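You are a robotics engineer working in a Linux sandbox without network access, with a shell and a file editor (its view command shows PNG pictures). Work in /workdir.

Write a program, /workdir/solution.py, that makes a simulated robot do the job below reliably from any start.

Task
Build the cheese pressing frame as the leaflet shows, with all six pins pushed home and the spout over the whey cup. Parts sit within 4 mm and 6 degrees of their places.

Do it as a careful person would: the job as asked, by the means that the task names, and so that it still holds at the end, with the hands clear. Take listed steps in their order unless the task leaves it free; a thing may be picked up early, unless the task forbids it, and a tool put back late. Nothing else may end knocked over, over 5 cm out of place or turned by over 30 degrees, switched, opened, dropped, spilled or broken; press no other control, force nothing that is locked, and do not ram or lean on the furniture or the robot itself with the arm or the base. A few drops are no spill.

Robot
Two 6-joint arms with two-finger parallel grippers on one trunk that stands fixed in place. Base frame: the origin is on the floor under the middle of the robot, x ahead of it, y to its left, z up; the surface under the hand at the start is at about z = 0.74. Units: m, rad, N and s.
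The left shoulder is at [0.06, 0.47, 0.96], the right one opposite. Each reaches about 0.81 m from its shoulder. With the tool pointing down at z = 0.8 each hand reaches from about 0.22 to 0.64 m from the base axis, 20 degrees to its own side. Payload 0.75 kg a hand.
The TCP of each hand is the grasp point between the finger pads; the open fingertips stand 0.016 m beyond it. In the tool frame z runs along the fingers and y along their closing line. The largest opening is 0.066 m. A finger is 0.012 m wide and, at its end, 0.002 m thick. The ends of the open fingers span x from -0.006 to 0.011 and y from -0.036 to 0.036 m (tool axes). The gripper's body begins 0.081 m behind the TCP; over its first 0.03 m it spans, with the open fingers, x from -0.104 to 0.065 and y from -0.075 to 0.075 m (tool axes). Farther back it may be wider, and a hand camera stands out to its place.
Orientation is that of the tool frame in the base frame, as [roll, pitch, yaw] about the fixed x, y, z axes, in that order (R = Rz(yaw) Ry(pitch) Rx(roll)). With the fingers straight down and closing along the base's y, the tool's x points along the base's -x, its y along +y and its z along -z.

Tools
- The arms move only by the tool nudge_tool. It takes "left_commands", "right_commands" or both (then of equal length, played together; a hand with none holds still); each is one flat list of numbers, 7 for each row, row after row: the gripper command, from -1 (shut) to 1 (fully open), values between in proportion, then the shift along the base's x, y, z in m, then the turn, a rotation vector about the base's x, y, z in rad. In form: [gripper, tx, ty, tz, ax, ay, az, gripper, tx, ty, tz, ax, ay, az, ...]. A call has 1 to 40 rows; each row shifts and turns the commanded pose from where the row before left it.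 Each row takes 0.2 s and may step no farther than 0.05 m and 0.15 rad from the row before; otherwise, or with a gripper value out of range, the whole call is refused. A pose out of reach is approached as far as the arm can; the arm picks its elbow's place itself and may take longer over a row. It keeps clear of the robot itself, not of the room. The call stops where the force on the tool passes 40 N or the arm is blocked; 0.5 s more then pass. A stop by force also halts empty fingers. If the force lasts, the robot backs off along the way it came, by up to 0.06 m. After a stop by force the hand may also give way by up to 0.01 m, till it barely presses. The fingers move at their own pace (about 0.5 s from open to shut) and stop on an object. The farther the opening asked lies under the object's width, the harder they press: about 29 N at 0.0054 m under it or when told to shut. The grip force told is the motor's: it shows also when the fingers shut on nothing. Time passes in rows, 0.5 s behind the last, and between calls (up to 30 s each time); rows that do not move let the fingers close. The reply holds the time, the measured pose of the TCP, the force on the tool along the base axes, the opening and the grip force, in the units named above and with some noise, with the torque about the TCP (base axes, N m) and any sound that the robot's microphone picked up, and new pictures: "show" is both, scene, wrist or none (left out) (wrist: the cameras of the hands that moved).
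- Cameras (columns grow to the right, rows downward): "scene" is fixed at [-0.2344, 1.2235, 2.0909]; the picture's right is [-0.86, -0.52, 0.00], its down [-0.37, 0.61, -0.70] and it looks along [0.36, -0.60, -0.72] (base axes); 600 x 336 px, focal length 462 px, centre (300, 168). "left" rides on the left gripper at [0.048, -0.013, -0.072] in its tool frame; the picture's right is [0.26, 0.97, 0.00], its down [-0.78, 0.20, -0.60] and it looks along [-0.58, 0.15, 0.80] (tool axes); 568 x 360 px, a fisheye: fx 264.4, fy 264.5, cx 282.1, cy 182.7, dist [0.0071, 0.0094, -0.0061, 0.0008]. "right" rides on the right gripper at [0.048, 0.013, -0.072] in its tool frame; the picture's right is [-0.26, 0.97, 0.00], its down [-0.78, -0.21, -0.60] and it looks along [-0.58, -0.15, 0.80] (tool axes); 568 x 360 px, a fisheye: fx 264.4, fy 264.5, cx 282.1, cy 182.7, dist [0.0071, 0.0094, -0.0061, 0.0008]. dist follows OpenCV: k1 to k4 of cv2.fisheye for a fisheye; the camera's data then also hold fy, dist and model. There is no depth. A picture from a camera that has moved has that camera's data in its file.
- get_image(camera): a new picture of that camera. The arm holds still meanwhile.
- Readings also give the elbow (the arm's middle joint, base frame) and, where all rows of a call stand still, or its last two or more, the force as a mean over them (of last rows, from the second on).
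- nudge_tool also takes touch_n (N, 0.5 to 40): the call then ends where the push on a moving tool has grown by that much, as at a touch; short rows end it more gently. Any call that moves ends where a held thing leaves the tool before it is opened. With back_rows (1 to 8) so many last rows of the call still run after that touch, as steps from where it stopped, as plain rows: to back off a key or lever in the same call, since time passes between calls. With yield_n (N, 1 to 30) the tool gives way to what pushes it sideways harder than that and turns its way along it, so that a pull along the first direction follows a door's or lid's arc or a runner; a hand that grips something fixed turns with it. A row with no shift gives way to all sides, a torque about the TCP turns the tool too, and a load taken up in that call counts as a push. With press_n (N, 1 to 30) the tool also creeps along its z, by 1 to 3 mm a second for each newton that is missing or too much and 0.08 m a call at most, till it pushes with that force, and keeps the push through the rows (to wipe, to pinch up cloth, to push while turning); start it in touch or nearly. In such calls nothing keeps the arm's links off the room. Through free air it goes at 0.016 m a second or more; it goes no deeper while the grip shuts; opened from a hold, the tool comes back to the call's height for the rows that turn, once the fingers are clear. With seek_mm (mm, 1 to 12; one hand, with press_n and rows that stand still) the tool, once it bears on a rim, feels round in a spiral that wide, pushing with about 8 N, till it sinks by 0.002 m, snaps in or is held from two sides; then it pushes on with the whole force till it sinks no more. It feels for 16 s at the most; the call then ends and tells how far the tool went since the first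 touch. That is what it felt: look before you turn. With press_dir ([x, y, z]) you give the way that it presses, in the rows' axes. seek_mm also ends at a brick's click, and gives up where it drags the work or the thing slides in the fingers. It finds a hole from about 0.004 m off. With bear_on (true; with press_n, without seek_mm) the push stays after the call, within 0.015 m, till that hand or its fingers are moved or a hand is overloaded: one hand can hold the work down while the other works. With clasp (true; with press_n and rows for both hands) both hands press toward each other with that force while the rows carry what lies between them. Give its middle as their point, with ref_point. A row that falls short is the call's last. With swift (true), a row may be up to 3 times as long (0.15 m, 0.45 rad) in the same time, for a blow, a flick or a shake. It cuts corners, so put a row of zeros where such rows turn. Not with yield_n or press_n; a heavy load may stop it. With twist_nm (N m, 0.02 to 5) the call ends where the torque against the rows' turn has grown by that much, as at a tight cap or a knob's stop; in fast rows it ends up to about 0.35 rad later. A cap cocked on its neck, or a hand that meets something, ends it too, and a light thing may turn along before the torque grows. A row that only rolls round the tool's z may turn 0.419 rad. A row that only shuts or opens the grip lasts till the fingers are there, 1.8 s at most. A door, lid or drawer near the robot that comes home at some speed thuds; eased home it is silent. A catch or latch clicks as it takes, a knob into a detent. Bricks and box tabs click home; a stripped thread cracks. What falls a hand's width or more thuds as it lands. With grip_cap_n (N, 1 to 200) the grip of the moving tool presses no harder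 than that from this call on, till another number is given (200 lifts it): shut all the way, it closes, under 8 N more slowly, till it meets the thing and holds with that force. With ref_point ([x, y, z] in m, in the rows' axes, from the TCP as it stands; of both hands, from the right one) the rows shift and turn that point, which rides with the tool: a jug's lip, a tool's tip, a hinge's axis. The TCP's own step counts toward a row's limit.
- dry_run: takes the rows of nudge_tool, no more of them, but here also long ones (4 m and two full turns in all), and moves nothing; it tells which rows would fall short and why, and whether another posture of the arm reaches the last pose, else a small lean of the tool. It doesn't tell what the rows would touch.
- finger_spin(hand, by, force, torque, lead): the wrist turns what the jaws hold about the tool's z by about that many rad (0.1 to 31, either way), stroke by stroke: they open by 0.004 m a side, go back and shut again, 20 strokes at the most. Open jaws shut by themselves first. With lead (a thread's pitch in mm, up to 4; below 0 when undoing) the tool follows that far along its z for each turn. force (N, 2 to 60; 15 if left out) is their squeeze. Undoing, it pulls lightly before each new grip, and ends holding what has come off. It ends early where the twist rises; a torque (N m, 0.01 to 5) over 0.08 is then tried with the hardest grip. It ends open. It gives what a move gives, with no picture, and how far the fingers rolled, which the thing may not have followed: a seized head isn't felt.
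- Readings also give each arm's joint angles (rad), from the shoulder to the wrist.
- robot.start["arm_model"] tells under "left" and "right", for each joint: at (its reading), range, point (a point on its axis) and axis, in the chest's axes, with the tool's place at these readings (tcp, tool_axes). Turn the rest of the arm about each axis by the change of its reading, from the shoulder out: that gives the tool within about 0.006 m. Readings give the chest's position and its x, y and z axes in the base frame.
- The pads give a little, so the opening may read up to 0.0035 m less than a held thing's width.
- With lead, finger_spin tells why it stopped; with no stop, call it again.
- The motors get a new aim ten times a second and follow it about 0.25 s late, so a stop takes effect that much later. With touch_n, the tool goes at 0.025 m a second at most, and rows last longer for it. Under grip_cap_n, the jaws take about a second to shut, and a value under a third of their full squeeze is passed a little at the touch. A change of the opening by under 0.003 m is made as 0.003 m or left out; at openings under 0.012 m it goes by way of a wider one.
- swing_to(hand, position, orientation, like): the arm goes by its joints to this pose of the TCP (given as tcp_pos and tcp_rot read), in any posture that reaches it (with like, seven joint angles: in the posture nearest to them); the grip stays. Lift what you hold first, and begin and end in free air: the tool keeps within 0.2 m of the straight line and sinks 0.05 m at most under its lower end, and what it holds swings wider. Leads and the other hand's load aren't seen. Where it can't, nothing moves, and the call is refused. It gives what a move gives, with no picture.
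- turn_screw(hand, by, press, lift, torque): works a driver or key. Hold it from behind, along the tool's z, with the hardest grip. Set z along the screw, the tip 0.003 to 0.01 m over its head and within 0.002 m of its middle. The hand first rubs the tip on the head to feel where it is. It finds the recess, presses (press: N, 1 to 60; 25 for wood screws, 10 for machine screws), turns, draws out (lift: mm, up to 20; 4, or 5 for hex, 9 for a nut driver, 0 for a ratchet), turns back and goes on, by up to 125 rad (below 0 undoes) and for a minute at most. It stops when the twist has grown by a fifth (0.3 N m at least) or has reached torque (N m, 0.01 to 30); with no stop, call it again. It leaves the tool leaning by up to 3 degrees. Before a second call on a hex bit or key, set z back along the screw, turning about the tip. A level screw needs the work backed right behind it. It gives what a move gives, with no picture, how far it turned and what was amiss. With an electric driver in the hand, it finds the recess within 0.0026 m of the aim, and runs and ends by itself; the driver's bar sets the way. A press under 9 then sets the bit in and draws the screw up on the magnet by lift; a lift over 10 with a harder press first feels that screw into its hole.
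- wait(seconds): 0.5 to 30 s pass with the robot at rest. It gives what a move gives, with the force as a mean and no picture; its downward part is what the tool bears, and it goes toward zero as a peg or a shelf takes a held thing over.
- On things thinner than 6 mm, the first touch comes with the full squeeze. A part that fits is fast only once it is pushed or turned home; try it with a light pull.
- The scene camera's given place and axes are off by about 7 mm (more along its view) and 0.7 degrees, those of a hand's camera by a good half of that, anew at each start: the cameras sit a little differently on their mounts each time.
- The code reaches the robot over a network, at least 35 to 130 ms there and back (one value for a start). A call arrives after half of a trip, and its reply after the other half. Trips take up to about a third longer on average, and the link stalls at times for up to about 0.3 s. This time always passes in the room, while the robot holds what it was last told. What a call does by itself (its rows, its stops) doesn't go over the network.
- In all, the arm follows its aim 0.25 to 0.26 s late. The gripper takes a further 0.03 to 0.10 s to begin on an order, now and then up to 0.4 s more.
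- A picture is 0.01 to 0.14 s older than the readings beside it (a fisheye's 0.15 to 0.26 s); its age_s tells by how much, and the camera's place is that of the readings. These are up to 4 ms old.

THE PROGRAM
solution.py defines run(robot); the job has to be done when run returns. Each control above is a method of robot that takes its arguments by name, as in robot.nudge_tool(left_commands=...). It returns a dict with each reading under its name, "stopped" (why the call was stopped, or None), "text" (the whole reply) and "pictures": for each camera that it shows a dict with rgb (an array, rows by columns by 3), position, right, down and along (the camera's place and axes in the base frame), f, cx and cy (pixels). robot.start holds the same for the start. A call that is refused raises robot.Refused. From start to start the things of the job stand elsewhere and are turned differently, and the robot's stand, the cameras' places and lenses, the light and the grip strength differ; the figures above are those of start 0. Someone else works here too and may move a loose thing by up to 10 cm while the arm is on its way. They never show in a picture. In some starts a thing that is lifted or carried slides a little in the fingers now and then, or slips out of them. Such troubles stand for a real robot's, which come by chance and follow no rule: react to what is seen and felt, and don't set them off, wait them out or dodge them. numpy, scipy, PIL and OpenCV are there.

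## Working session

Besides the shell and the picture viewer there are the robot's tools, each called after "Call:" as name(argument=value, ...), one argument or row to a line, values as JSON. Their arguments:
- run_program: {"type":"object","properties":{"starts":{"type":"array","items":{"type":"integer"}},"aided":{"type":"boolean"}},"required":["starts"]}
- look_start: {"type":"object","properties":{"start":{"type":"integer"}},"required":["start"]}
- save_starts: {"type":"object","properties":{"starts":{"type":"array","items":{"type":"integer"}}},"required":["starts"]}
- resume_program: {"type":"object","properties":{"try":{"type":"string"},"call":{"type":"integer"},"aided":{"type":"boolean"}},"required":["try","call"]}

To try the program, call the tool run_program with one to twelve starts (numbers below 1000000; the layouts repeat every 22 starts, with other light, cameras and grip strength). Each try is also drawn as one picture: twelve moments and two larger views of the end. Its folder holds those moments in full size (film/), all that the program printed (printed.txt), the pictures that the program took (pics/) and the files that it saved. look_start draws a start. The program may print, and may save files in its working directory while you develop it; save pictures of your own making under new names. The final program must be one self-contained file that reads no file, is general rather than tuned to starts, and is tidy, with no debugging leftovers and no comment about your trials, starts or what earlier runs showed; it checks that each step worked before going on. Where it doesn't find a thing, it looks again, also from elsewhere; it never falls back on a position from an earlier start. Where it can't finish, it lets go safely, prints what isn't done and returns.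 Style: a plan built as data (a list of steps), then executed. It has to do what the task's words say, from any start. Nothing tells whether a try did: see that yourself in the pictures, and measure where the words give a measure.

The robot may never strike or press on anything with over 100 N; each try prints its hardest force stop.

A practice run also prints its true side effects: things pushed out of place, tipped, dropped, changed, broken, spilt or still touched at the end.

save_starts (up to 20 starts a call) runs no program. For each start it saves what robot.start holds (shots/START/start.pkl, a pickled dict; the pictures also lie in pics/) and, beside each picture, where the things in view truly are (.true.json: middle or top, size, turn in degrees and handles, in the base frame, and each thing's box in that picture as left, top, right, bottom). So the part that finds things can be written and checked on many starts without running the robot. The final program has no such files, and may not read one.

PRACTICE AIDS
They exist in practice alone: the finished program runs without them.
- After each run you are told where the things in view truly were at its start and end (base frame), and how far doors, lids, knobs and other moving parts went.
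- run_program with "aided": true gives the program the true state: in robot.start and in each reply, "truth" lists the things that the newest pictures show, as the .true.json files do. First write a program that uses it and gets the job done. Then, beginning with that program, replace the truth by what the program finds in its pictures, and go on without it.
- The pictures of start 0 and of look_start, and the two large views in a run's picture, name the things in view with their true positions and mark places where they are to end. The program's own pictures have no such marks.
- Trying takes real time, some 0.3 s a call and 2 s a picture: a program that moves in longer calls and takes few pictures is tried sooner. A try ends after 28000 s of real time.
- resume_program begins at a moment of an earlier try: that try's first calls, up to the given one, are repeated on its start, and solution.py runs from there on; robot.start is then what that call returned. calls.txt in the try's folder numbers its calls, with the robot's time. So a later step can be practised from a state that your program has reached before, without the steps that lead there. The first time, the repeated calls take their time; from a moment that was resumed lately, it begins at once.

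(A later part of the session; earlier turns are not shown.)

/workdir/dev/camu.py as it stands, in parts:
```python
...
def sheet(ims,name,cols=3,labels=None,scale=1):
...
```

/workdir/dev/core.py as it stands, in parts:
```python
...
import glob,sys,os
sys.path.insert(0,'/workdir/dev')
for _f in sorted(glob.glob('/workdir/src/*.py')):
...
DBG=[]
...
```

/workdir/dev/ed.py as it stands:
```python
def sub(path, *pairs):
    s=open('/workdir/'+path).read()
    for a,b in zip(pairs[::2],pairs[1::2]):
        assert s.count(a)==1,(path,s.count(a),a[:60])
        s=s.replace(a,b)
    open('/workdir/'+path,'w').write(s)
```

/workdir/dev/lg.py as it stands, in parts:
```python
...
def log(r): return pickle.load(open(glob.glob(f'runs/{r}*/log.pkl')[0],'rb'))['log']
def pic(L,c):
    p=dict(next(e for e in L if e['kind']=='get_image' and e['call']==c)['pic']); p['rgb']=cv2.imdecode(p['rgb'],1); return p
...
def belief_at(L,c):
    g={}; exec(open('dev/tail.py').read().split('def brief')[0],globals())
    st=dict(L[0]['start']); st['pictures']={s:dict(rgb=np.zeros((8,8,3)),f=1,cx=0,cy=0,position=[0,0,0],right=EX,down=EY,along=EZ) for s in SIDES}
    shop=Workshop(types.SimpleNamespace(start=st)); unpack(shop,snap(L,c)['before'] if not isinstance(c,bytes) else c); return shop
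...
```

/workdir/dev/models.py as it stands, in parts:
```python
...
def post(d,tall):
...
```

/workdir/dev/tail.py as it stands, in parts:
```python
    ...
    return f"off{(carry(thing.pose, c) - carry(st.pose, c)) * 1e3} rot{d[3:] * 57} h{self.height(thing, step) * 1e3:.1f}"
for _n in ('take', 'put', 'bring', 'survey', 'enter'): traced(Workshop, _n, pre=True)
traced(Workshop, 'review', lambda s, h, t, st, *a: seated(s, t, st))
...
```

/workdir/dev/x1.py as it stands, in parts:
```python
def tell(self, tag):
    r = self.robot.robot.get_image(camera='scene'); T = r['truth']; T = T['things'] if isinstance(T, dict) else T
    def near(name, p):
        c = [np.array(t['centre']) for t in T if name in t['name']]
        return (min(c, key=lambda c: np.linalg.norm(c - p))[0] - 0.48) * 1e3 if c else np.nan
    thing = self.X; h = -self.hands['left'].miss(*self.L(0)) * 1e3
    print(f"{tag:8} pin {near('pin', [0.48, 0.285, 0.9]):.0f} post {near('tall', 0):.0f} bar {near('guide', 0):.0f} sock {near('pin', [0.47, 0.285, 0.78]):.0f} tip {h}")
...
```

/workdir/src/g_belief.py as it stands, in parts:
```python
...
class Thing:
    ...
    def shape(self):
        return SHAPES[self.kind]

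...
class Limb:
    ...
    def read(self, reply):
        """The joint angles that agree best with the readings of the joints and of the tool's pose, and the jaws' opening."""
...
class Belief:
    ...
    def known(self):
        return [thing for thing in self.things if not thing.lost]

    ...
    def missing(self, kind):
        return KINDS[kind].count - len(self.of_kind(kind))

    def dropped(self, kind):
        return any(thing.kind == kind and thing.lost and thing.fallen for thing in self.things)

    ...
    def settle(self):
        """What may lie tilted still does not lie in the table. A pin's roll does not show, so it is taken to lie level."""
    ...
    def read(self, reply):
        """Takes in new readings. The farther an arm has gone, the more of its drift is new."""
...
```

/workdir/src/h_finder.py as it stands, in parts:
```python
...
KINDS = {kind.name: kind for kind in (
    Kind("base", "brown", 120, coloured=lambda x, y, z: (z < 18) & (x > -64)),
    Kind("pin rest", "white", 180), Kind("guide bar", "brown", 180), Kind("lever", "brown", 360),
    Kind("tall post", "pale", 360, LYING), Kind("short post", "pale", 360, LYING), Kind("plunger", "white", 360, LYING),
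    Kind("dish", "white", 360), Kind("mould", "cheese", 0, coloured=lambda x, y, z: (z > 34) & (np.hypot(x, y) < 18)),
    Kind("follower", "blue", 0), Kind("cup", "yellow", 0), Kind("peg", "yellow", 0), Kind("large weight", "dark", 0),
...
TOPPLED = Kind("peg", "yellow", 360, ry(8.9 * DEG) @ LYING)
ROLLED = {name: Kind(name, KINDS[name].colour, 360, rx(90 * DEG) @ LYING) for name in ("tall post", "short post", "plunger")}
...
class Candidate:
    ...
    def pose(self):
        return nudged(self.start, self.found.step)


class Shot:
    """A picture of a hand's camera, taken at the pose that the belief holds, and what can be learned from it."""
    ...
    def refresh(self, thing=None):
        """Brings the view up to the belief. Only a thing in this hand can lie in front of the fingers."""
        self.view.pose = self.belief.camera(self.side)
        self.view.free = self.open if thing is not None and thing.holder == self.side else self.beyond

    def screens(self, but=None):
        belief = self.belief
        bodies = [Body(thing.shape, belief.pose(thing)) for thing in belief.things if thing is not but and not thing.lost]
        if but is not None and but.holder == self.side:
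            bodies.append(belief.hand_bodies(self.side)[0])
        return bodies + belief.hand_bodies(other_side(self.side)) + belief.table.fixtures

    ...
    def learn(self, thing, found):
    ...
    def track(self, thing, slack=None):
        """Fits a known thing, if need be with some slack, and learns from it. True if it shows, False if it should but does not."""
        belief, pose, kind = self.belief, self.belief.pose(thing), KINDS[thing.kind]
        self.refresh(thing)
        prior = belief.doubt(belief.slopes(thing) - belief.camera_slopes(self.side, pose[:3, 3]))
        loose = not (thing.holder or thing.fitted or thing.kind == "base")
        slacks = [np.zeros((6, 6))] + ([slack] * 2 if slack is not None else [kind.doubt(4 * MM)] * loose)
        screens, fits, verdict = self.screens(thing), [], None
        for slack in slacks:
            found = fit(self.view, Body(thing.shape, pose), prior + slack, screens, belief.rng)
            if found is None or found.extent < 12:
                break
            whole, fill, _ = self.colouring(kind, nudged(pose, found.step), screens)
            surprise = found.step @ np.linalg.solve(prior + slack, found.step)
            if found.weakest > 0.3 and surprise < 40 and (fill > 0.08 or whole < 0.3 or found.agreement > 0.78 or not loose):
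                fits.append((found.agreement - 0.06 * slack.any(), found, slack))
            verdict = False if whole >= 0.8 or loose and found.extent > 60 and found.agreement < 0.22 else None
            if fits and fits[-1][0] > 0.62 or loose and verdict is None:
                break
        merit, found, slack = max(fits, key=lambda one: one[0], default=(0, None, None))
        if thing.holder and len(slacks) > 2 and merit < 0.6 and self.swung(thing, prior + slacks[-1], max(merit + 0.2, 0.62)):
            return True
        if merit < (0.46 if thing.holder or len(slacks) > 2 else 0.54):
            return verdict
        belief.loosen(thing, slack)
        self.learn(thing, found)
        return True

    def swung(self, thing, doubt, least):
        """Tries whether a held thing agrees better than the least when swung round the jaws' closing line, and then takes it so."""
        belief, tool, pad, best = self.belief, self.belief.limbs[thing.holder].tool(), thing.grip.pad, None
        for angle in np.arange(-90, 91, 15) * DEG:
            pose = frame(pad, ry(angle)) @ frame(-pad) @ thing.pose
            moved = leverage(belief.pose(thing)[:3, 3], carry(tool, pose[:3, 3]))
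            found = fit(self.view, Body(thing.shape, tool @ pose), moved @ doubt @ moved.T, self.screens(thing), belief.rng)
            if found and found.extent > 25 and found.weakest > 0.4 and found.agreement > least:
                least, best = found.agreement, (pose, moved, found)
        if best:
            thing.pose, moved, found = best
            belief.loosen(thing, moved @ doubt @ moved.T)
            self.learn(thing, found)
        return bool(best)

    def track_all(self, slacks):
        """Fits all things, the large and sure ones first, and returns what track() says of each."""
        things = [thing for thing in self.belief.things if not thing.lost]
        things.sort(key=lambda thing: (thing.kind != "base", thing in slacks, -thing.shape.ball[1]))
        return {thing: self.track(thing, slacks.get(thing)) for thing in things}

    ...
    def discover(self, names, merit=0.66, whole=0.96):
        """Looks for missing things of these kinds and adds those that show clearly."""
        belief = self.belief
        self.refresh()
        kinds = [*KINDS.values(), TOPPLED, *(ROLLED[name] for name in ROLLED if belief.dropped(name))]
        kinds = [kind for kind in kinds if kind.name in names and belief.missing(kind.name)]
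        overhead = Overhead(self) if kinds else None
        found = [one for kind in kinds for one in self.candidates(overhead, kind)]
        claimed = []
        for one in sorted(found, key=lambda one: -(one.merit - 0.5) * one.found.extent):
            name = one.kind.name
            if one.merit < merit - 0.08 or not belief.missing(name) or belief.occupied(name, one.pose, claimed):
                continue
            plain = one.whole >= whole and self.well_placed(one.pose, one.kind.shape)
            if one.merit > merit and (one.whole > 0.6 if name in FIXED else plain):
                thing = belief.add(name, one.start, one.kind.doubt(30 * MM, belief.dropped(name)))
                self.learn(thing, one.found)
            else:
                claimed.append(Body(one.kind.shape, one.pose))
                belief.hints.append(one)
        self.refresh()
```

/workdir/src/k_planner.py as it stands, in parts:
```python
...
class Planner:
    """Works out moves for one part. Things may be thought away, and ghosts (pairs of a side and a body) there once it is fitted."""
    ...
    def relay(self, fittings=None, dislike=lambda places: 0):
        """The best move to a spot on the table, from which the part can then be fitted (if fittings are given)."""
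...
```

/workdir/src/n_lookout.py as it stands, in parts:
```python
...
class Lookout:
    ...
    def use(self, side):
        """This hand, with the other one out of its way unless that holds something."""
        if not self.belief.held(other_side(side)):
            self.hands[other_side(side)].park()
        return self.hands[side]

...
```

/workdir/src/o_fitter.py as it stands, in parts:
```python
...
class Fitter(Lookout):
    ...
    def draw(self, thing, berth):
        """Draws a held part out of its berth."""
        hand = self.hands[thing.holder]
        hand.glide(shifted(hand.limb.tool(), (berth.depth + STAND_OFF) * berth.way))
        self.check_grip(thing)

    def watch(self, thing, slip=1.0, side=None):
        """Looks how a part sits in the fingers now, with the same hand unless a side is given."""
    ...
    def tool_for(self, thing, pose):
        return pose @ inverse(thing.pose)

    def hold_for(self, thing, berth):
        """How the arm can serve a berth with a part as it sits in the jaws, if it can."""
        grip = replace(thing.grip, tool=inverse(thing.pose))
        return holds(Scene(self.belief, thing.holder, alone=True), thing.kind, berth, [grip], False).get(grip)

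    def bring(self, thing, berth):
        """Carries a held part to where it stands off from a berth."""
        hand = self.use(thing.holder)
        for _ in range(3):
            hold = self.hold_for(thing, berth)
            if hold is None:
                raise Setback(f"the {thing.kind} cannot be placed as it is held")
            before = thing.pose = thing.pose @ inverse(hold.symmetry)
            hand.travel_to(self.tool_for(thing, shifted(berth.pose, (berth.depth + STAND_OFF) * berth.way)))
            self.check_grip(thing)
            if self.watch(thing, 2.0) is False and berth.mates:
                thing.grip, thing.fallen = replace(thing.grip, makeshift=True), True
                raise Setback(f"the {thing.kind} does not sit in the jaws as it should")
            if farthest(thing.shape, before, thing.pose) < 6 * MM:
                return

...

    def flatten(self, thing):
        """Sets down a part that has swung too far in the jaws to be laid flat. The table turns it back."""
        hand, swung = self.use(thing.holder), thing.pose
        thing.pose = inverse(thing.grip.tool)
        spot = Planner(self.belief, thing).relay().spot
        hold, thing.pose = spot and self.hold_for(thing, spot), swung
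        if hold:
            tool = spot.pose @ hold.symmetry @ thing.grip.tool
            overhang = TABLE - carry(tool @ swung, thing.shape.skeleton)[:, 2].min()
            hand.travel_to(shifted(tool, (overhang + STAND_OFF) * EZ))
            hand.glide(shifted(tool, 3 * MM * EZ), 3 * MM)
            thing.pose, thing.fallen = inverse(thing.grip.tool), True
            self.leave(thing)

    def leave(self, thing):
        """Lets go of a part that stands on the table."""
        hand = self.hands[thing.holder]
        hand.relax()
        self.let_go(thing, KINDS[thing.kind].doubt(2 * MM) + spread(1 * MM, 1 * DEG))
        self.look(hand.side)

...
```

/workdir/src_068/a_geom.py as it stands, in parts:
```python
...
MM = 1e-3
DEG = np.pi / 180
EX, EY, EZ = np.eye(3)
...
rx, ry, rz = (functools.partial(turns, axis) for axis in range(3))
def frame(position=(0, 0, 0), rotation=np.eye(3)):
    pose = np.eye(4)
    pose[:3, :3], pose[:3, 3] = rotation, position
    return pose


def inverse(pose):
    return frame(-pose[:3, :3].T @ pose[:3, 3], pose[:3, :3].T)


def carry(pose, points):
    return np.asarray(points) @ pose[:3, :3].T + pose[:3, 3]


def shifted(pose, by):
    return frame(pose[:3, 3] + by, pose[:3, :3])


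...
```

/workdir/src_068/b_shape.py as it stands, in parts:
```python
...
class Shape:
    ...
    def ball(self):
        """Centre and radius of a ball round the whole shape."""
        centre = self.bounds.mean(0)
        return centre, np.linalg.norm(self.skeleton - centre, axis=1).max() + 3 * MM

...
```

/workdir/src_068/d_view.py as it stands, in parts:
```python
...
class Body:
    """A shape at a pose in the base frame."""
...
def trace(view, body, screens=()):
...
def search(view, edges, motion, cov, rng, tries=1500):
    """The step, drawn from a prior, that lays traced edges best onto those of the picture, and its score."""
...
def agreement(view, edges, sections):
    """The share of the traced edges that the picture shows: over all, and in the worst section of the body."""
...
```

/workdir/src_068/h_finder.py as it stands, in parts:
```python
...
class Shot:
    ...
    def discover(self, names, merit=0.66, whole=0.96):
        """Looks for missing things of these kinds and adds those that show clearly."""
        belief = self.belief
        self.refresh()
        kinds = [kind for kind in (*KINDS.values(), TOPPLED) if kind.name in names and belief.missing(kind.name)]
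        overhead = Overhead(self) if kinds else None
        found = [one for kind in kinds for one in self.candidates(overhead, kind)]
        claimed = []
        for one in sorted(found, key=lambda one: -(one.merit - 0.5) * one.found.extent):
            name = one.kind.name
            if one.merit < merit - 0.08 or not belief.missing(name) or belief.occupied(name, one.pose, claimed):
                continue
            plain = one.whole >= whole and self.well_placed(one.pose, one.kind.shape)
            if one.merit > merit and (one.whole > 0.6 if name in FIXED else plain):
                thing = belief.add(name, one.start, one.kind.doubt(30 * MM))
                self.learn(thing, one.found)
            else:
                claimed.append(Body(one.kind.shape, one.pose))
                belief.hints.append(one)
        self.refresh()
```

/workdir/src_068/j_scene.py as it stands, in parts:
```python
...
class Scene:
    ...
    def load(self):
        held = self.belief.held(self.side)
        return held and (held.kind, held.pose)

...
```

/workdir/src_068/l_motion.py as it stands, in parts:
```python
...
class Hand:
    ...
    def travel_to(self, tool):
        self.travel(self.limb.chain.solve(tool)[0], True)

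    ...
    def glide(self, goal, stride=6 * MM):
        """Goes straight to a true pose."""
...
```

View /workdir/v/a.png

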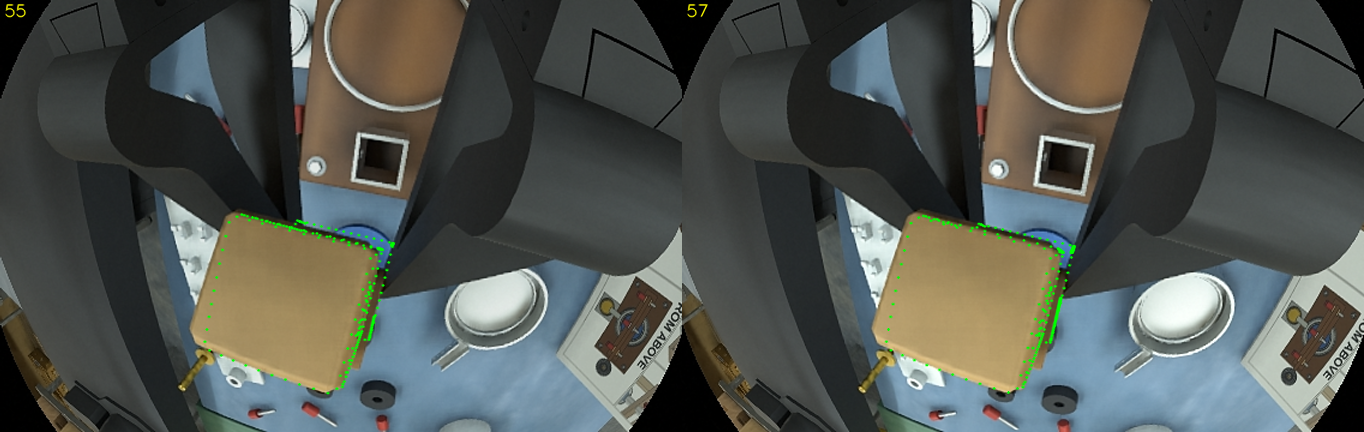

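```bash
cd /workdir && python - <<'EOF'
import glob,re,collections
tot=collections.Counter()
for f in sorted(glob.glob('runs/0[4-9]*/trace.txt')):
    r=f.split('/')[1]
    if int(r[:3])<45: continue
    kind=None; prev=''
    for l in open(f):
        m=re.match(r'\d+\s+take (.*?) (left|right)',l)
        if m: kind=m.group(1)
        m=re.search(r'held:(\w+)',l)
        if m and 'travel_to' in prev:
            tot[kind,m.group(1)]+=1
            if m.group(1)!='True': print(r,l.split()[0],kind,m.group(1))
        prev=l
print(sorted(tot.items(),key=str))
EOF
sed -n 1,175p src/j_scene.py
```

```text
068_start49 55 short post False
[(('cup', 'True'), 14), (('dish', 'True'), 32), (('follower', 'True'), 16), (('guide bar', 'True'), 20), (('large weight', 'True'), 17), (('lever', 'True'), 32), (('middling weight', 'True'), 13), (('mould', 'True'), 24), (('peg', 'True'), 15), (('pin', 'True'), 124), (('plunger', 'True'), 15), (('short post', 'False'), 1), (('short post', 'True'), 16), (('small weight', 'True'), 12), (('tall post', 'True'), 20)]


# ---------------------------------------------------------------- collisions and routes

def skin(shape, spacing):
    """Points about the spacing apart on the surface of a shape, its corners among them."""
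    low, high = shape.bounds
    points = np.random.default_rng(0).uniform(low - 2 * MM, high + 2 * MM, (20000, 3))
    for _ in range(2):
        depth = shape.distance(points)
        slope = np.column_stack([shape.distance(points + 1e-5 * axis) - depth for axis in np.eye(3)])
        points = points - unit(slope) * depth[:, None]
    points = np.vstack([shape.skeleton, points[np.abs(shape.distance(points)) < 0.3 * MM]])
    chosen, apart = [], np.full(len(points), np.inf)
    while apart.max() > 0.75 * spacing:
        chosen.append(np.argmax(apart))
        apart = np.minimum(apart, np.linalg.norm(points - points[chosen[-1]], axis=1))
    return points[chosen]


@functools.cache
def part_skin(kind):
    return skin(SHAPES[kind], 12 * MM)


@functools.cache
def hand_skin():
    """Points on the hand with its fingers shut, the way each one moves as they open, and the room each one needs."""
    tips = [(x, sign * y, 16) for x in (-1.6, 3.2, 8.1) for y in (0.01, 2.5) for sign in (1, -1)]
    fine, coarse, palm = skin(finger_shape(0.001), 6 * MM), skin(finger_shape(0.001), 13 * MM), skin(PALM, 22 * MM)
    fingers = np.vstack([fine[fine[:, 2] > -0.012], coarse[coarse[:, 2] <= -0.012]])
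    fingers[:, 1] -= 0.5 * MM * np.sign(fingers[:, 1])
    fingers = np.vstack([np.array(tips) * MM, fingers])
    points = np.vstack([fingers, palm])
    opening = np.concatenate([np.sign(fingers[:, 1]) / 2, np.zeros(len(palm))])[:, None] * EY
    return points, opening, np.interp(-points[:, 2], [-0.012, 0.04, 0.08, 0.2], np.array([0.8, 3, 6, 12]) * MM)


def arm_bodies(belief, side):
    """One arm and its hand, as obstacles."""
    limb = belief.limbs[side]
    _, elbow, wrist = limb.chain.links(limb.joints + limb.offsets)
    links = Shape(20)
    links.tube(limb.chain.shoulder / MM, elbow[0] / MM, 60)
    links.tube(elbow[0] / MM, wrist[0] / MM, 48)
    return [Body(links, np.eye(4))] + belief.hand_bodies(side)


class Scene:
    """The obstacles for one arm, as the belief has them now. Alone, it counts on the other arm making way if that can."""

    FAR = 30 * MM

    def __init__(self, belief, side, without=(), alone=False, ghosts=()):
        self.belief, self.side, self.limb = belief, side, belief.limbs[side]
        self.things = {thing: Body(thing.shape, belief.pose(thing)) for thing in belief.things
                       if not thing.lost and thing.holder != side and thing not in without}
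        self.fixtures = [*belief.table.fixtures, *belief.table.beyond, *ghosts, Body(SHAPES["robot"], frame(self.limb.chain.shoulder))]
        self.other = [] if alone and belief.held(other_side(side)) in (None, *without) else arm_bodies(belief, other_side(side))

    def distances(self, points, bodies):
        """For rows of points the distance of each to the nearest body, if that is near."""
        flat = np.ascontiguousarray(points.reshape(-1, 3).T)
        best, low, high = np.full(flat.shape[1], 1.0), flat.min(1), flat.max(1)
        for body in bodies:
            middle = carry(body.pose, body.shape.ball[0])
            half = np.abs(body.pose[:3, :3]) @ (body.shape.bounds[1] - body.shape.ball[0]) + 2.5 * self.FAR
            if (middle + half > low).all() and (middle - half < high).all():
                near = np.flatnonzero((np.abs(flat - middle[:, None]) < half[:, None]).all(0))
                own = body.pose[:3, :3].T @ (flat[:, near] - body.pose[:3, 3:])
                best[near] = np.minimum(best[near], body.shape.distance(own.T))
        return best.reshape(points.shape[:-1])

    def room(self, joints, gap, load=None):
        """The room to spare, up to FAR, at true joint angles: from the table, and from everything else.

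        The load is a kind of part and its pose in the tool's frame.
        """
        tools, elbows, wrists = self.limb.chain.links(joints)
        points, opening, needs = hand_skin()
        hand = points + opening * np.reshape(gap, (-1, 1, 1))
        hand = hand @ tools[:, :3, :3].transpose(0, 2, 1) + tools[:, None, :3, 3]
        fore = wrists[:, None] + np.linspace(0, 1, 8)[:, None] * (elbows - wrists)[:, None]
        bodies = list(self.things.values())
        points, needs = np.concatenate([hand, fore], 1), np.concatenate([needs, np.full(8, 55 * MM)])
        table = (points[..., 2] - TABLE - needs).min(1)
        rest = (self.distances(points, bodies + self.fixtures) - needs).min(1)
        if self.other:
            rest = np.minimum(rest, (self.distances(points[:, ::-2], self.other) - needs[::-2]).min(1) - 15 * MM)
        if load:
            poses = tools @ load[1]
            points = part_skin(load[0]) @ poses[:, :3, :3].transpose(0, 2, 1) + poses[:, None, :3, 3]
            rest = np.minimum(rest, self.distances(points, bodies + self.fixtures + self.other).min(1))
            table = np.minimum(table, points[..., 2].min(1) - TABLE)
        return np.minimum(table, self.FAR), np.minimum(rest, self.FAR)

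    def load(self):
        held = self.belief.held(self.side)
        return held and (held.kind, held.pose)

    def way_out(self, gap):
        """The pose to which the hand gets most freely by a short straight move, or None. Half of the ways lie between the jaws."""
        tool = self.limb.tool()
        ways = self.belief.rng.normal(0.6 * (EZ - tool[:3, 2]), 1, (160, 3))
        ways[::2] -= np.outer(ways[::2] @ tool[:3, 1], tool[:3, 1])
        poses = np.array([[shifted(tool, length * MM * way) for length in (5, 12, 22, 35, 50)] for way in unit(ways)])
        strain, joints = strains(self.limb, poses)
        room = np.minimum(*self.room(joints.reshape(-1, 6), gap, self.load())).reshape(strain.shape)
        merit = np.where(np.isfinite(strain[:, 1:]).all(1), room.clip(max=3 * MM).sum(1) + 0.2 * room[:, -1], -np.inf)
        return poses[merit.argmax(), -1] if np.isfinite(merit.max()) else None

    def route(self, goal, gap):
        """Waypoints (true joint angles) of a free way from where the arm is to the goal, or None.

        Edges between drawn nodes are checked as the search comes upon them, and cost the more the tighter they are.
        """
        chain, rng, held, load = self.limb.chain, self.belief.rng, self.belief.held(self.side), self.load()
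        ends = np.array([self.limb.joints + self.limb.offsets, goal])
        tools = chain.links(ends)[0]
        end_room = np.minimum(*self.room(ends, gap, load))

        def toll(joints):
            poses, room = chain.links(joints)[0], np.minimum(*self.room(joints, gap, load))
            wanted = np.min([np.linalg.norm(poses[:, :3, 3] - tool[:3, 3], axis=1) / 4 + 0.025 * np.abs(joints - end).max(1)
                             + there - 2 * MM for tool, end, there in zip(tools, ends, end_room)], axis=0).clip(max=22 * MM)
            tipped = (poses @ held.pose)[:, 2, 2] < 0.6 if held and held.kind in ("cup", "dish", "mould") else False
            return np.where((room < np.minimum(wanted, 4 * MM)) | tipped, np.inf, 0.003 * (np.maximum(wanted - room, 0) / MM) ** 2)

        def detour(joints, wide):
            """A node near these joint angles that is clear of everything, if there is one."""
            pose = chain.pose(joints)
            poses = np.repeat(pose[None], 24, 0)
            inward = unit((chain.shoulder - pose[:3, 3]) * (1, 1, 0))
            shifts = rng.uniform(0, wide, (24, 1)) * EZ + rng.uniform(0, wide, (24, 1)) ** 2 / wide * inward + rng.normal(0, wide / 8, (24, 3))
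            poses[:, :3, 3] += shifts
            drawn = chain.solve(poses)
            drawn[:, 3:] = np.where(rng.random((24, 1)) < 0.5, joints[3:], drawn[:, 3:])
            costs = np.linalg.norm(shifts, axis=1) + 0.03 * chain.strain(drawn) + toll(drawn) + 10 * (self.FAR - np.minimum(*self.room(drawn, gap, load)))
            return drawn[np.argsort(costs)[:min(np.isfinite(costs).sum(), 1)]]

        def ways_out(end, tool):
            """Nodes to which the hand gets from an end most freely, and some high above it."""
            shifts = np.vstack([0.05 * EZ, 0.12 * EZ, -0.06 * tool[:3, 2], 0.07 * unit(rng.normal(0.9 * EZ, 1, (24, 3)))])
            drawn = chain.solve(np.array([shifted(tool, shift) for shift in shifts]))
            lines = end + np.array([0.15, 0.3, 0.5, 0.75, 1])[:, None, None] * (drawn - end)
            costs = toll(lines.reshape(-1, 6)).reshape(5, -1).sum(0) + 0.01 * chain.strain(drawn) + 0.02 * (np.arange(len(drawn)) > 2)
            return np.vstack([drawn[np.argsort(costs)[:3]], end + np.outer([0.3, 0.55], [0, -1, 0, 0, 0.5, 0])])

        raised = np.vstack([ways_out(end, tool) for end, tool in zip(ends, tools)])
        nodes, tolls, best = np.vstack([ends, raised[np.isfinite(chain.strain(raised) + toll(raised))]]), {}, None
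        for turn_count in range(240):
            lengths = np.linalg.norm((nodes[:, None] - nodes) * (0.5, 0.5, 0.4, 0.15, 0.2, 0.12), axis=2)
            costs = lengths + 0.03 + 0.02 * turn_count * lengths ** 2
            for (i, j), paid in tolls.items():
                costs[i, j] = costs[j, i] = lengths[i, j] + 0.03 + paid
            previous = dijkstra(costs, indices=1, return_predecessors=True)[1]
            if previous[0] < 0:
                nodes = np.vstack([nodes, detour(nodes[rng.integers(len(nodes), size=2)].mean(0), 0.3)])
                continue
            path = [0]
            while path[-1] != 1:
                path.append(previous[path[-1]])
            edges = [tuple(sorted(edge)) for edge in zip(path, path[1:])]
            unknown = [edge for edge in edges if edge not in tolls]
            if not unknown:
                best = nodes[path]
                if sum(tolls[edge] for edge in edges) < 0.02 + 0.005 * turn_count:
                    break
            i, j = max(unknown, key=lengths.__getitem__) if unknown else max(edges, key=tolls.get)
            line = np.linspace(nodes[i], nodes[j], int(lengths[i, j] / 0.014) + 2)
            paid = toll(line)
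            tolls[i, j] = paid.max()
            if paid.max() > 0.02 and (np.isfinite(paid.max()) or turn_count % 4 == 3):
                nodes = np.vstack([nodes, detour(line[rng.choice(np.flatnonzero(paid == paid.max()))], 0.12 + 0.002 * turn_count)])
        return best
```

```bash
cd /workdir && cat > /tmp/e4.py <<'EOF'
import sys,re; sys.path.insert(0,'/workdir/dev')
from ed import sub
s=open('/workdir/src/h_finder.py').read()
a=s.index('    def swung(self'); b=s.index('    def track_all')
open('/workdir/src/h_finder.py','w').write(s[:a]+s[b:])
sub('src/h_finder.py','''        if thing.holder and len(slacks) > 2 and merit < 0.6 and self.swung(thing, prior + slacks[-1], max(merit + 0.2, 0.62)):
            return True
''','')
s=open('/workdir/src/o_fitter.py').read()
a=s.index('    def flatten(self'); b=s.index('    def leave(self')
s=s[:a]+'''    def flatten(self, thing):
        """Sets down a part that has swung far in the jaws, from so high that it clears the table at first. The table turns it back."""
        hand, thing.pose, thing.fallen = self.use(thing.holder), inverse(thing.grip.tool), True
        spot = Planner(self.belief, thing).relay().spot
        hold = spot and self.hold_for(thing, spot)
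        if hold:
            tool = self.tool_for(thing, spot.pose @ hold.symmetry)
            overhang = np.linalg.norm(carry(thing.pose, thing.shape.skeleton) - thing.grip.pad, axis=1).max()
            hand.travel_to(shifted(tool, overhang * EZ))
            hand.glide(shifted(tool, 3 * MM * EZ), 3 * MM)
            self.leave(thing)

'''+s[b:]
open('/workdir/src/o_fitter.py','w').write(s)
sub('src/o_fitter.py','''            if self.watch(thing, 2.0) is False and berth.mates:
                thing.grip, thing.fallen = replace(thing.grip, makeshift=True), True
''','''            if not self.watch(thing, 2.0):
                self.flatten(thing)
''')
EOF
python /tmp/e4.py; cat dev/fitstat.py
```

```text
from lg import *
rows=[]
for r in sys.argv[2:]:
    L=log(r); pics={e['call']:e for e in L if e['kind']=='get_image'}
    for s in L:
        if s['kind']!='snap' or s['before'] is None: continue
        shop=belief_at(L[:1],s['before']); b=shop.belief
        p=dict(pics[s['call']]['pic']); p['rgb']=cv2.imdecode(p['rgb'],1)
        if not any(t.holder or t.fitted for t in b.things): continue
        known=b.known()
        if len(known)!=len(s['things']) or any(t.kind!=x[0] for t,x in zip(known,s['things'])): continue
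        shot=Shot(b,s['side'],p)
        H={side:[Body(finger_shape(g),t),Body(PALM,t)] for side,(t,g) in s['tools'].items()}
        B=[Body(SHAPES[k],pose) for k,pose,_,_ in s['things']]
        for t,body,(k,pose,shown,holder) in zip(known,B,s['things']):
            if shown is None or not (t.holder or t.fitted): continue
            if t.fitted and (s['call']%3 and r!='068_start49'): continue
            shot.refresh(t); shot.view.pose=s['camera']
            screens=[x for x in B if x is not body]+H[other_side(s['side'])]+(H[s['side']][:1] if holder==s['side'] else [])+b.table.fixtures
            e=trace(shot.view,body,in_the_way(shot.view,body,screens))
            if e.weights.sum()<4: continue
            a,w=agreement(shot.view,e,body.shape.sections); whole,fill,spill=shot.colouring(KINDS[k],pose,screens)
            rows.append((r,s['call'],k,'own' if holder==s['side'] else 'other' if holder else 'fitted',shown,a,w,e.weights.sum(),whole,fill,np.linalg.norm(carry(pose,body.shape.ball[0])-s['camera'][:3,3])))
pickle.dump(rows,open(f'dev/fitstat{sys.argv[1]}.pkl','wb'))
```

```bash
cd /workdir && ls dev/fitstat*.pkl && python - <<'EOF'
import pickle,glob,numpy as np,collections
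rows=[r for f in glob.glob('dev/fitstat*.pkl') for r in pickle.load(open(f,'rb'))]
d=collections.defaultdict(list)
for r in rows:
    if r[4] and r[3]=='own' and r[0]!='068_start49': d[r[2]].append(r[5:7])
for k,v in d.items():
    v=np.array(v); print(k,len(v),np.round(np.percentile(v[:,0],[0,5,50]),2),np.round(np.percentile(v[:,1],[0,5,50]),2))
print([ (r[1],r[3],r[4],round(r[5],2),round(r[6],2),round(r[7])) for r in rows if r[0]=='068_start49' and r[2]=='short post'][:12])
EOF
```

```text
dev/fitstatA.pkl
dev/fitstatB.pkl
short post 46 [0.64 0.67 0.72] [0.45 0.56 0.64]
tall post 53 [0.68 0.7  0.74] [0.49 0.5  0.63]
pin 201 [0.53 0.58 0.65] [0.35 0.51 0.62]
cup 55 [0.66 0.69 0.78] [0.59 0.63 0.74]
dish 70 [0.71 0.74 0.84] [0.36 0.56 0.74]
mould 57 [0.61 0.63 0.76] [0.47 0.57 0.65]
follower 47 [0.53 0.57 0.72] [0.35 0.49 0.67]
guide bar 87 [0.67 0.81 0.85] [0.45 0.67 0.77]
plunger 45 [0.67 0.7  0.75] [0.41 0.53 0.68]
lever 121 [0.61 0.71 0.77] [0.35 0.44 0.65]
peg 45 [0.72 0.74 0.81] [0.57 0.61 0.73]
large weight 49 [0.8  0.81 0.84] [0.74 0.76 0.81]
middling weight 45 [0.64 0.65 0.8 ] [0.54 0.62 0.76]
small weight 45 [0.5  0.59 0.76] [0.39 0.51 0.71]
[(52, 'own', True, np.float64(0.75), np.float64(0.64), 187), (55, 'own', False, np.float64(0.26), np.float64(0.15), 187), (57, 'own', True, np.float64(0.5), np.float64(0.38), 211), (64, 'own', True, np.float64(0.49), np.float64(0.38), 222), (68, 'own', False, np.float64(0.37), np.float64(0.06), 214), (71, 'fitted', False, np.float64(0.27), np.float64(0.12), 209), (74, 'fitted', False, np.float64(0.35), np.float64(0.25), 137), (78, 'fitted', True, np.float64(0.9), np.float64(0.87), 47), (98, 'fitted', False, np.float64(0.3), np.float64(0.2), 196), (101, 'fitted', False, np.float64(0.25), np.float64(0.14), 171), (112, 'fitted',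 False, np.float64(0.23), np.float64(0.14), 174), (126, 'fitted', False, np.float64(0.27), np.float64(0.21), 132)]
```

```bash
cd /workdir && python - <<'EOF'
import sys; sys.path.insert(0,'/workdir/dev')
from ed import sub
sub('src/h_finder.py','''        if merit < (0.46 if thing.holder or len(slacks) > 2 else 0.54):''','''        if merit < (0.46 if len(slacks) > 2 and thing.kind not in ROLLED else 0.54):''')
EOF
grep -n "look(" src/*.py | grep -v "def " | cut -c1-150; cat > dev/fa1.py <<'EOF'
from lg import *
L=log('068_start49'); ims=[]; C=[]
for s in L:
    if s['kind']=='snap' and 70<s['call']<135:
        c=s['call']; shop=belief_at(L,c); b=shop.belief; post=next(t for t in b.things if t.kind=='short post')
        if post.holder: continue
        post.lost=post.fallen=True; shot=Shot(b,s['side'],pic(L,c)); shot.track_all({}); t=time.time()
        shot.discover(['short post']); b.settle()
        print(c,s['side'],'%.1fs'%(time.time()-t),'lost' if post.lost else np.round(post.pose[:3,[3,2,0]].T,3).tolist(),[(round(h.merit,2),round(h.whole,2),np.round(h.pose[:3,3],3).tolist(),np.round(h.pose[2,:3],2).tolist()) for h in b.hints])
        if len(ims)<6 and (not post.lost or b.hints):
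            ims.append(np.ascontiguousarray(draw(shot.view,[Body(post.shape,b.hints[0].pose if post.lost else post.pose)],shot.screens(post),scale=1))); C.append(c)
sheet(ims,'v/a.png',2,C)
EOF
cd dev && python fa1.py
```

```text
src/n_lookout.py:57:        """Looks at a point, from a new direction if eyes that were tried are listed. Returns what look() does, if it can."""
src/n_lookout.py:68:            return self.look(side, **options)
src/o_fitter.py:32:        shown = self.look(side).get(thing)
src/o_fitter.py:101:        return self.look(side or thing.holder, slacks={thing: 36 * sliding}).get(thing)
src/o_fitter.py:161:        self.look(hand.side)
src/o_fitter.py:313:        self.look(side)
src/o_fitter.py:356:        shown = None if anew else self.look(hand.side, slacks={thing: slack}).get(thing)
src/o_fitter.py:359:                side, axis, within = self.outlook(hand, thing, count)
71 left 0.6s lost [(np.float64(0.79), np.float64(0.82), [0.325, -0.016, 0.749], [0.98, -0.02, 0.19])]
74 left 0.6s [[0.327, -0.012, 0.752], [0.369, 0.91, 0.19], [-0.926, 0.377, -0.005]] []
76 left 0.6s lost []
78 left 0.5s lost [(np.float64(0.93), np.float64(0.94), [0.323, -0.014, 0.75], [0.98, -0.15, 0.11])]
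82 right 0.5s [[0.327, -0.012, 0.752], [0.357, 0.916, 0.183], [-0.069, -0.169, 0.983]] []
85 right 0.5s lost []
95 left 0.6s [[0.326, -0.012, 0.752], [0.385, 0.906, 0.176], [-0.062, -0.165, 0.984]] []
98 left 0.5s [[0.324, -0.014, 0.753], [0.371, 0.91, 0.185], [0.045, -0.217, 0.975]] []
101 left 0.5s lost []
112 right 0.5s [[0.326, -0.012, 0.752], [0.36, 0.915, 0.183], [-0.067, -0.17, 0.983]] []
115 right 0.6s lost [(np.float64(0.71), np.float64(0.66), [0.327, -0.014, 0.753], [0.99, 0.01, 0.16])]
126 left 0.5s [[0.326, -0.012, 0.752], [0.377, 0.906, 0.191], [-0.066, -0.179, 0.982]] []
128 left 0.6s lost [(np.float64(0.74), np.float64(0.93), [0.327, -0.016, 0.747], [0.98, -0.01, 0.2])]
130 left 0.5s [[0.325, -0.011, 0.755], [0.396, 0.906, 0.149], [-0.047, -0.142, 0.989]] []
132 left 0.5s lost [(np.float64(0.86), np.float64(0.72), [0.323, -0.016, 0.755], [0.99, -0.13, 0.1])]
134 left 0.5s lost [(np.float64(0.75), np.float64(0.93), [0.327, -0.018, 0.758], [1.0, 0.01, 0.1])]
```

View /workdir/v/a.png

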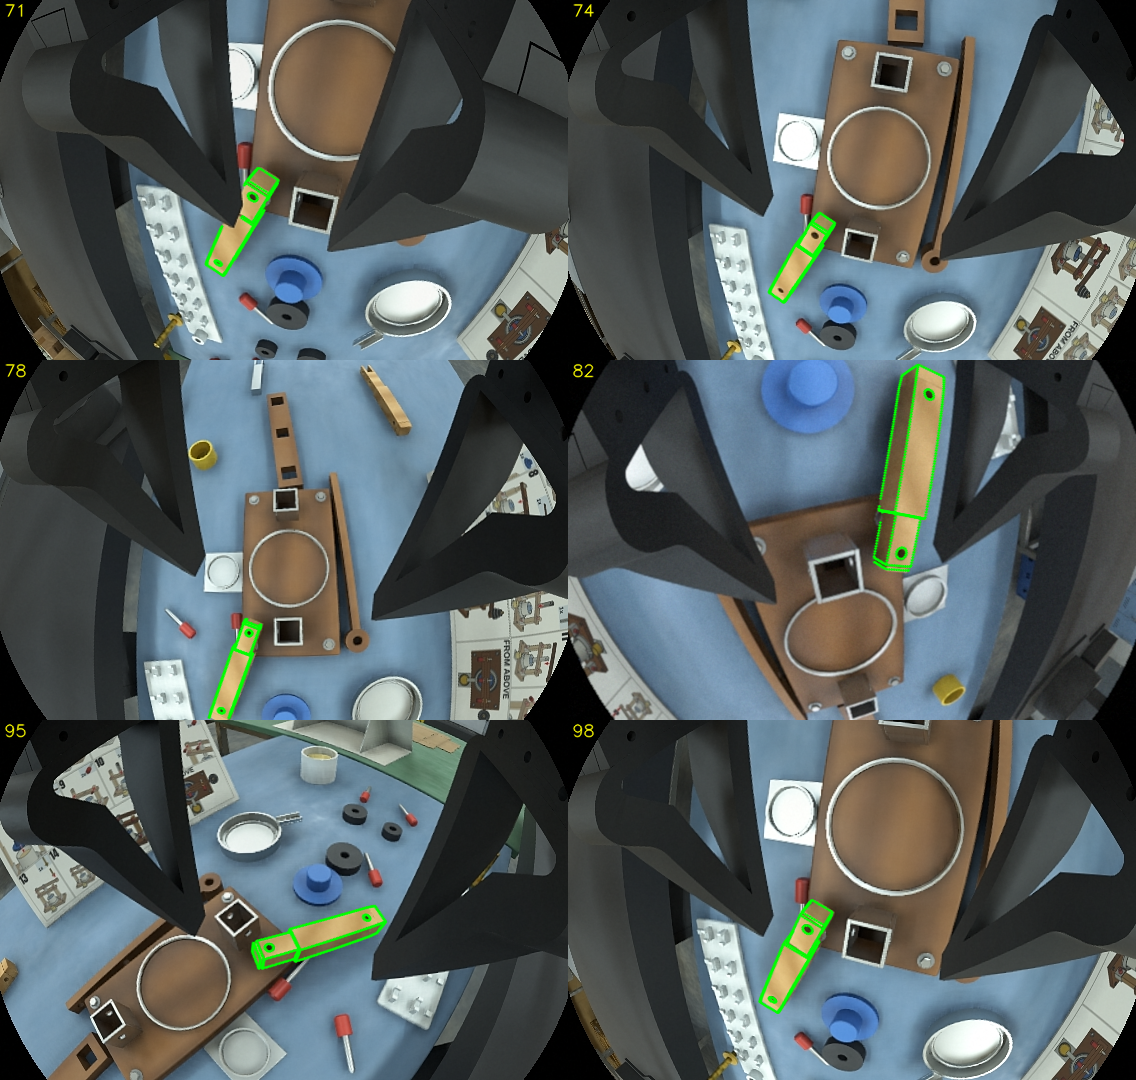

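```bash
cd /workdir && python - <<'EOF'
import sys; sys.path.insert(0,'/workdir/dev')
from ed import sub
sub('src/h_finder.py',
'''        kinds = [*KINDS.values(), TOPPLED, *(ROLLED[name] for name in ROLLED if belief.dropped(name))]
        kinds = [kind for kind in kinds if kind.name in names and belief.missing(kind.name)]
''','''        kinds = [kind for kind in (*KINDS.values(), TOPPLED) if kind.name in names and belief.missing(kind.name)]
''',
'''        self.learn(thing, found)
        return True

''','''        self.learn(thing, found)
        if loose and thing.fallen and thing.kind in ROLLED:
            self.check_roll(thing)
        return True

    def check_roll(self, stick):
        """A square stick that has fallen may lie on another side, which only its holes and its fork tell."""
        def shown(pose):
            edges = trace(self.view, Body(stick.shape, pose), self.screens(stick))
            return (agreement(self.view, edges, stick.shape.sections)[0] - 0.4) * edges.weights.sum()

        self.refresh()
        rolled = stick.pose @ frame(rotation=rz(90 * DEG))
        DEBUG(shown(rolled) - shown(stick.pose))
        if shown(rolled) > shown(stick.pose) + 2:
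            stick.pose = rolled

''')
EOF
cat > dev/fa2.py <<'EOF'
from lg import *
L=log('068_start49'); out=[]
for s in L:
    if s['kind']=='snap' and 70<s['call']<135:
        c=s['call']; shop=belief_at(L,c); b=shop.belief; post=next(t for t in b.things if t.kind=='short post')
        post.lost=post.fallen=True; shot=Shot(b,s['side'],pic(L,c)); shot.track_all({}); DBG.clear()
        shot.discover(['short post']); b.settle(); 
        r=post.lost or shot.track(post)
        print(c,'lost' if post.lost else (r,np.round(post.pose[2,:3],2),np.round(DBG,1)),[round(h.merit,2) for h in b.hints])
for run in ('068_start51','068_start69','067_start57'):
    L=log(run); res=collections.defaultdict(list)
    for s in L:
        if s['kind']=='snap' and s['before'] and 20<s['call']<600:
            K=[t[0] for t in s['things'] if t[0] in ROLLED and t[2] and not t[3] and abs(t[1][2,2])<0.3 and np.linalg.norm(t[1][:3,3]-s['camera'][:3,3])<0.36]
            if not K: continue
            shop=belief_at(L,s['call']); b=shop.belief; shot=Shot(b,s['side'],pic(L,s['call'])); shot.track_all({})
            for t in b.known():
                if t.kind in K and not t.holder:
                    DBG.clear(); t.fallen=True; shot.track(t); res[t.kind]+=[(int(np.linalg.norm(carry(t.pose,t.shape.ball[0])-s['camera'][:3,3])*100),round(float(d[0]))) for d in DBG]
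    for k,v in res.items(): print(run,k,sorted(v))
EOF
cd dev && python fa2.py
```

```text
71 lost [np.float64(0.76)]
74 (True, array([1. , 0. , 0.2]), array([[3.2]])) []
76 lost []
78 lost [np.float64(0.93)]
82 (True, array([1. , 0. , 0.2]), array([[16.6]])) []
85 lost []
95 (True, array([ 1. , -0. ,  0.1]), array([[4.1]])) []
98 (True, array([0.1, 1. , 0.2]), array([[-1.7]])) []
101 lost []
112 (True, array([ 1. , -0. ,  0.2]), array([[16.2]])) []
115 lost [np.float64(0.62)]
126 (True, array([ 1. , -0. ,  0.2]), array([[13.3]])) []
128 lost [np.float64(0.59)]
130 (True, array([ 1. , -0. ,  0.1]), array([[7.5]])) []
132 lost [np.float64(0.73)]
134 lost [np.float64(0.74)]
068_start51 plunger [(13, -19), (14, -19), (15, -33), (16, -26), (18, -49), (18, -47), (18, -21), (20, -6), (20, -3), (21, -40), (21, -6), (23, -9), (23, 0), (26, -14), (28, -5), (28, -4), (28, 0), (28, 0), (28, 0), (28, 0), (35, -2), (36, 0), (37, 2), (38, 0), (38, 0), (38, 2), (39, 3)]
068_start51 short post [(12, -12), (15, -15), (28, -3), (28, -2)]
068_start51 tall post [(9, -9), (11, -12), (13, -13), (14, -16), (14, -12), (26, -15), (26, -14), (29, -17)]
068_start69 short post [(12, -16), (15, -14), (28, -5), (28, -3)]
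068_start69 tall post [(9, -13), (10, -8), (13, -9), (13, -9), (14, -6), (17, -22), (17, -11), (20, -47), (30, -15)]
068_start69 plunger [(15, -30), (16, 0), (16, 0), (18, -20), (18, 0), (21, -2), (22, -2), (23, 0), (23, 0), (23, 0), (25, -4), (26, -5), (29, 0), (33, 0), (33, 0), (33, 0), (37, -3), (37, -3), (37, 0), (37, 0), (38, -4), (38, -3)]
067_start57 tall post [(9, -14), (11, -13), (11, -10), (13, -8), (14, -11), (27, -7), (31, -25), (31, -8), (32, -24), (37, -7), (37, -7)]
067_start57 plunger [(14, -35), (15, 0), (15, 0), (17, -34), (17, 0), (29, -13), (29, -8), (30, 0), (31, -2), (35, 0)]
067_start57 short post [(12, -17), (15, -17), (28, -7), (28, -4), (29, -1), (30, -2), (34, -1)]
```

```bash
cd /workdir && python - <<'EOF'
import sys; sys.path.insert(0,'/workdir/dev')
from ed import sub
sub('src/h_finder.py','''        DEBUG(shown(rolled) - shown(stick.pose))
        if shown(rolled) > shown(stick.pose) + 2:''','''        if shown(rolled) > shown(stick.pose) + 4:''')
EOF
cat dev/build.py; ls dev/x*.py; cat $(ls -t dev/x*.py | head -1); sed -n 50,60p runs/068_start49/calls.txt | cut -c1-120
```

```text
# usage: build.py final | build.py [until=NAME] [resume=RUN:CALL]
import sys,glob,pickle,base64,os
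os.chdir('/workdir')
src=''.join(open(f).read() for f in sorted(glob.glob('src/*.py')))
o=dict(a.split('=') for a in sys.argv[1:] if '=' in a)
if 'final' not in sys.argv:
    blob=start=None
    if 'resume' in o:
        r,c=o['resume'].split(':'); d=pickle.load(open(glob.glob(f'runs/{r}*/log.pkl')[0],'rb')); blob=base64.b64encode(d['ck'][int(c)]).decode()
        start={k:(v if not hasattr(v,'tolist') else v.tolist()) for k,v in d['log'][0]['start'].items() if k.startswith(('left_','right_','chest'))}
    src+=f"\nRESUME={blob!r}\nSTART={start!r}\nUNTIL={o.get('until')!r}\nKEEP_LOOKS={o.get('keep','1')=='1'}\n"+open('dev/tail.py').read()
    if 'extra' in o: src+=open(o['extra']).read()
open('solution.py','w').write(src); compile(src,'solution.py','exec')
dev/x1.py
dev/x2.py
dev/x3.py
dev/x4.py
dev/x5.py
dev/x6.py
dev/x60.py
dev/x61.py
dev/x62.py
def work(self):
    b = self.belief; w = b.of_kind('large weight')[0]; hand = self.hands['right']
    for rep in range(5):
        pick = easiest(Planner(b, w).picks); self.take(w, pick)
        print('at', b.pose(w)[:3, 3] * 1e3, hand.limb.joints * 100)
        if not self.drag(w): break
    self.draw(w, Berth(b.pose(w))); self.watch(w); low = hand.limb.tool(); print(low[:3, 3] * 1e3, hand.limb.joints * 100)
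    def attempt(tag, f):
        try: f(); print(tag, 'ok', hand.limb.joints[[1, 2, 4]] * 100)
        except Setback as e: print(tag, str(e)[:50], hand.limb.joints[[1, 2, 4]] * 100); raise Until
    for rep in range(4):
        hand.jaws(0.0); hand.jaws(0.0)
        attempt('peg', lambda: hand.travel_to(shifted(low, np.array([-0.1, 0.05, 0.22]))))
        attempt('low', lambda: hand.travel_to(shifted(low, -0.005 * EZ))); attempt('up', lambda: hand.glide(low))
    raise Until
Workshop.work = work
50 136.3 s nudge_tool
51 138.3 s nudge_tool
52 138.5 s get_image
53 145.3 s nudge_tool
54 147.3 s nudge_tool
55 147.4 s get_image
56 149.2 s nudge_tool
57 149.4 s get_image
58 151.0 s nudge_tool
59 152.1 s nudge_tool
60 153.1 s nudge_tool
```

```bash
cd /workdir && python - <<'EOF'
import sys; sys.path.insert(0,'/workdir/dev')
from ed import sub
sub('dev/build.py',"blob=base64.b64encode(d['ck'][int(c)]).decode()",
"""ck=d['ck'].get(int(c)) or next(e['before'] for e in d['log'] if e['kind']=='snap' and e['call']==int(c)+1); blob=base64.b64encode(ck).decode()""")
sub('dev/tail.py',"for _n in ('take', 'put', 'bring', 'survey', 'enter')","for _n in ('take', 'put', 'bring', 'survey', 'enter', 'flatten', 'gauge', 'find_anew')")
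EOF
python dev/build.py until="tall post" resume=068_start49:54
```

```text
(no output)
```

Call:
resume_program(
  try="068_start49",
  call=54,
)

```text
start 49: the program ran to its end; ended at 563 s after 156 calls; force stops 2, the hardest at 40 N; side effects: none; picture: runs/069_start49/film.png
truly, at the start (base frame, m): tall post middle [0.629, 0.537, 0.753], turned 102.0 degrees; short post middle [0.546, 0.56, 0.753], turned 106.0 degrees; spouted dish middle [0.552, -0.023, 0.754], turned -25.0 degrees; baby cheese mould middle [0.62, -0.249, 0.77], turned 156.0 degrees; blue follower middle [0.423, 0.012, 0.755], turned -84.0 degrees; guide bar middle [0.424, 0.436, 0.749], turned -84.0 degrees; forked plunger middle [0.372, 0.623, 0.75], turned -91.0 degrees; press lever middle [0.511, 0.214, 0.751], turned -86.0 degrees; weight peg middle [0.238, -0.195, 0.78], turned -122.0 degrees; knobbed pin middle [0.265, 0.123, 0.748], turned 52.0 degrees; knobbed pin middle [0.409, -0.264, 0.748], turned -124.0 degrees; knobbed pin middle [0.316, -0.311, 0.748], turned -45.0 degrees; knobbed pin middle [0.357, 0.108, 0.748], turned -176.0 degrees; knobbed pin middle [0.502, -0.263, 0.748], turned -162.0 degrees; knobbed pin middle [0.384, -0.087, 0.748], turned -130.0 degrees; large iron weight middle [0.424, -0.072, 0.748], turned -85.0 degrees
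truly, at the end (base frame, m): tall post middle [0.43, 0.285, 0.857], turned 89.0 degrees; short post middle [0.43, 0.115, 0.837], turned -90.0 degrees; spouted dish middle [0.552, -0.023, 0.754], turned -25.0 degrees; baby cheese mould middle [0.62, -0.249, 0.77], turned 156.0 degrees; blue follower middle [0.423, 0.012, 0.755], turned -84.0 degrees; guide bar middle [0.424, 0.436, 0.749], turned -84.0 degrees; forked plunger middle [0.372, 0.623, 0.75], turned -91.0 degrees; press lever middle [0.511, 0.215, 0.751], turned -86.0 degrees; weight peg middle [0.238, -0.195, 0.78], turned -122.0 degrees; knobbed pin middle [0.265, 0.123, 0.748], turned 52.0 degrees; knobbed pin middle [0.409, -0.264, 0.748], turned -124.0 degrees; knobbed pin middle [0.316, -0.311, 0.748], turned -45.0 degrees; knobbed pin middle [0.357, 0.108, 0.748], turned -176.0 degrees; knobbed pin middle [0.502, -0.263, 0.748], turned -162.0 degrees; knobbed pin middle [0.384, -0.087, 0.748], turned -130.0 degrees; large iron weight middle [0.424, -0.072, 0.748], turned -85.0 degrees
short post: the left arm was stopped: stopped in row 34 (left hand): the force on the tool passed its limit at 40 N (the readings are from after the stop); the commanded pose is now the measured one
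short post: the left arm was stopped: stopped in row 35 (left hand): the force on the tool passed its limit at 40 N (the readings are from after the stop); the commanded pose is now the measured one
short post: the left arm was held up
short post: the left arm was held up
short post: the left arm was held up
short post: the left arm was held up
short post: the short post does not sit in the jaws as it should
short post: the short post is not where it was
short post: the short post is not where it was
calls 210 pics 34 real 364 s, in calls 341 s; shortpost@54 shortpost@60 shortpost@71 shortpost@84 shortpost@92 shortpost@100 shortpost@108 shortpost@120 shortpost@123 shortpost@132 tallpost@177
```

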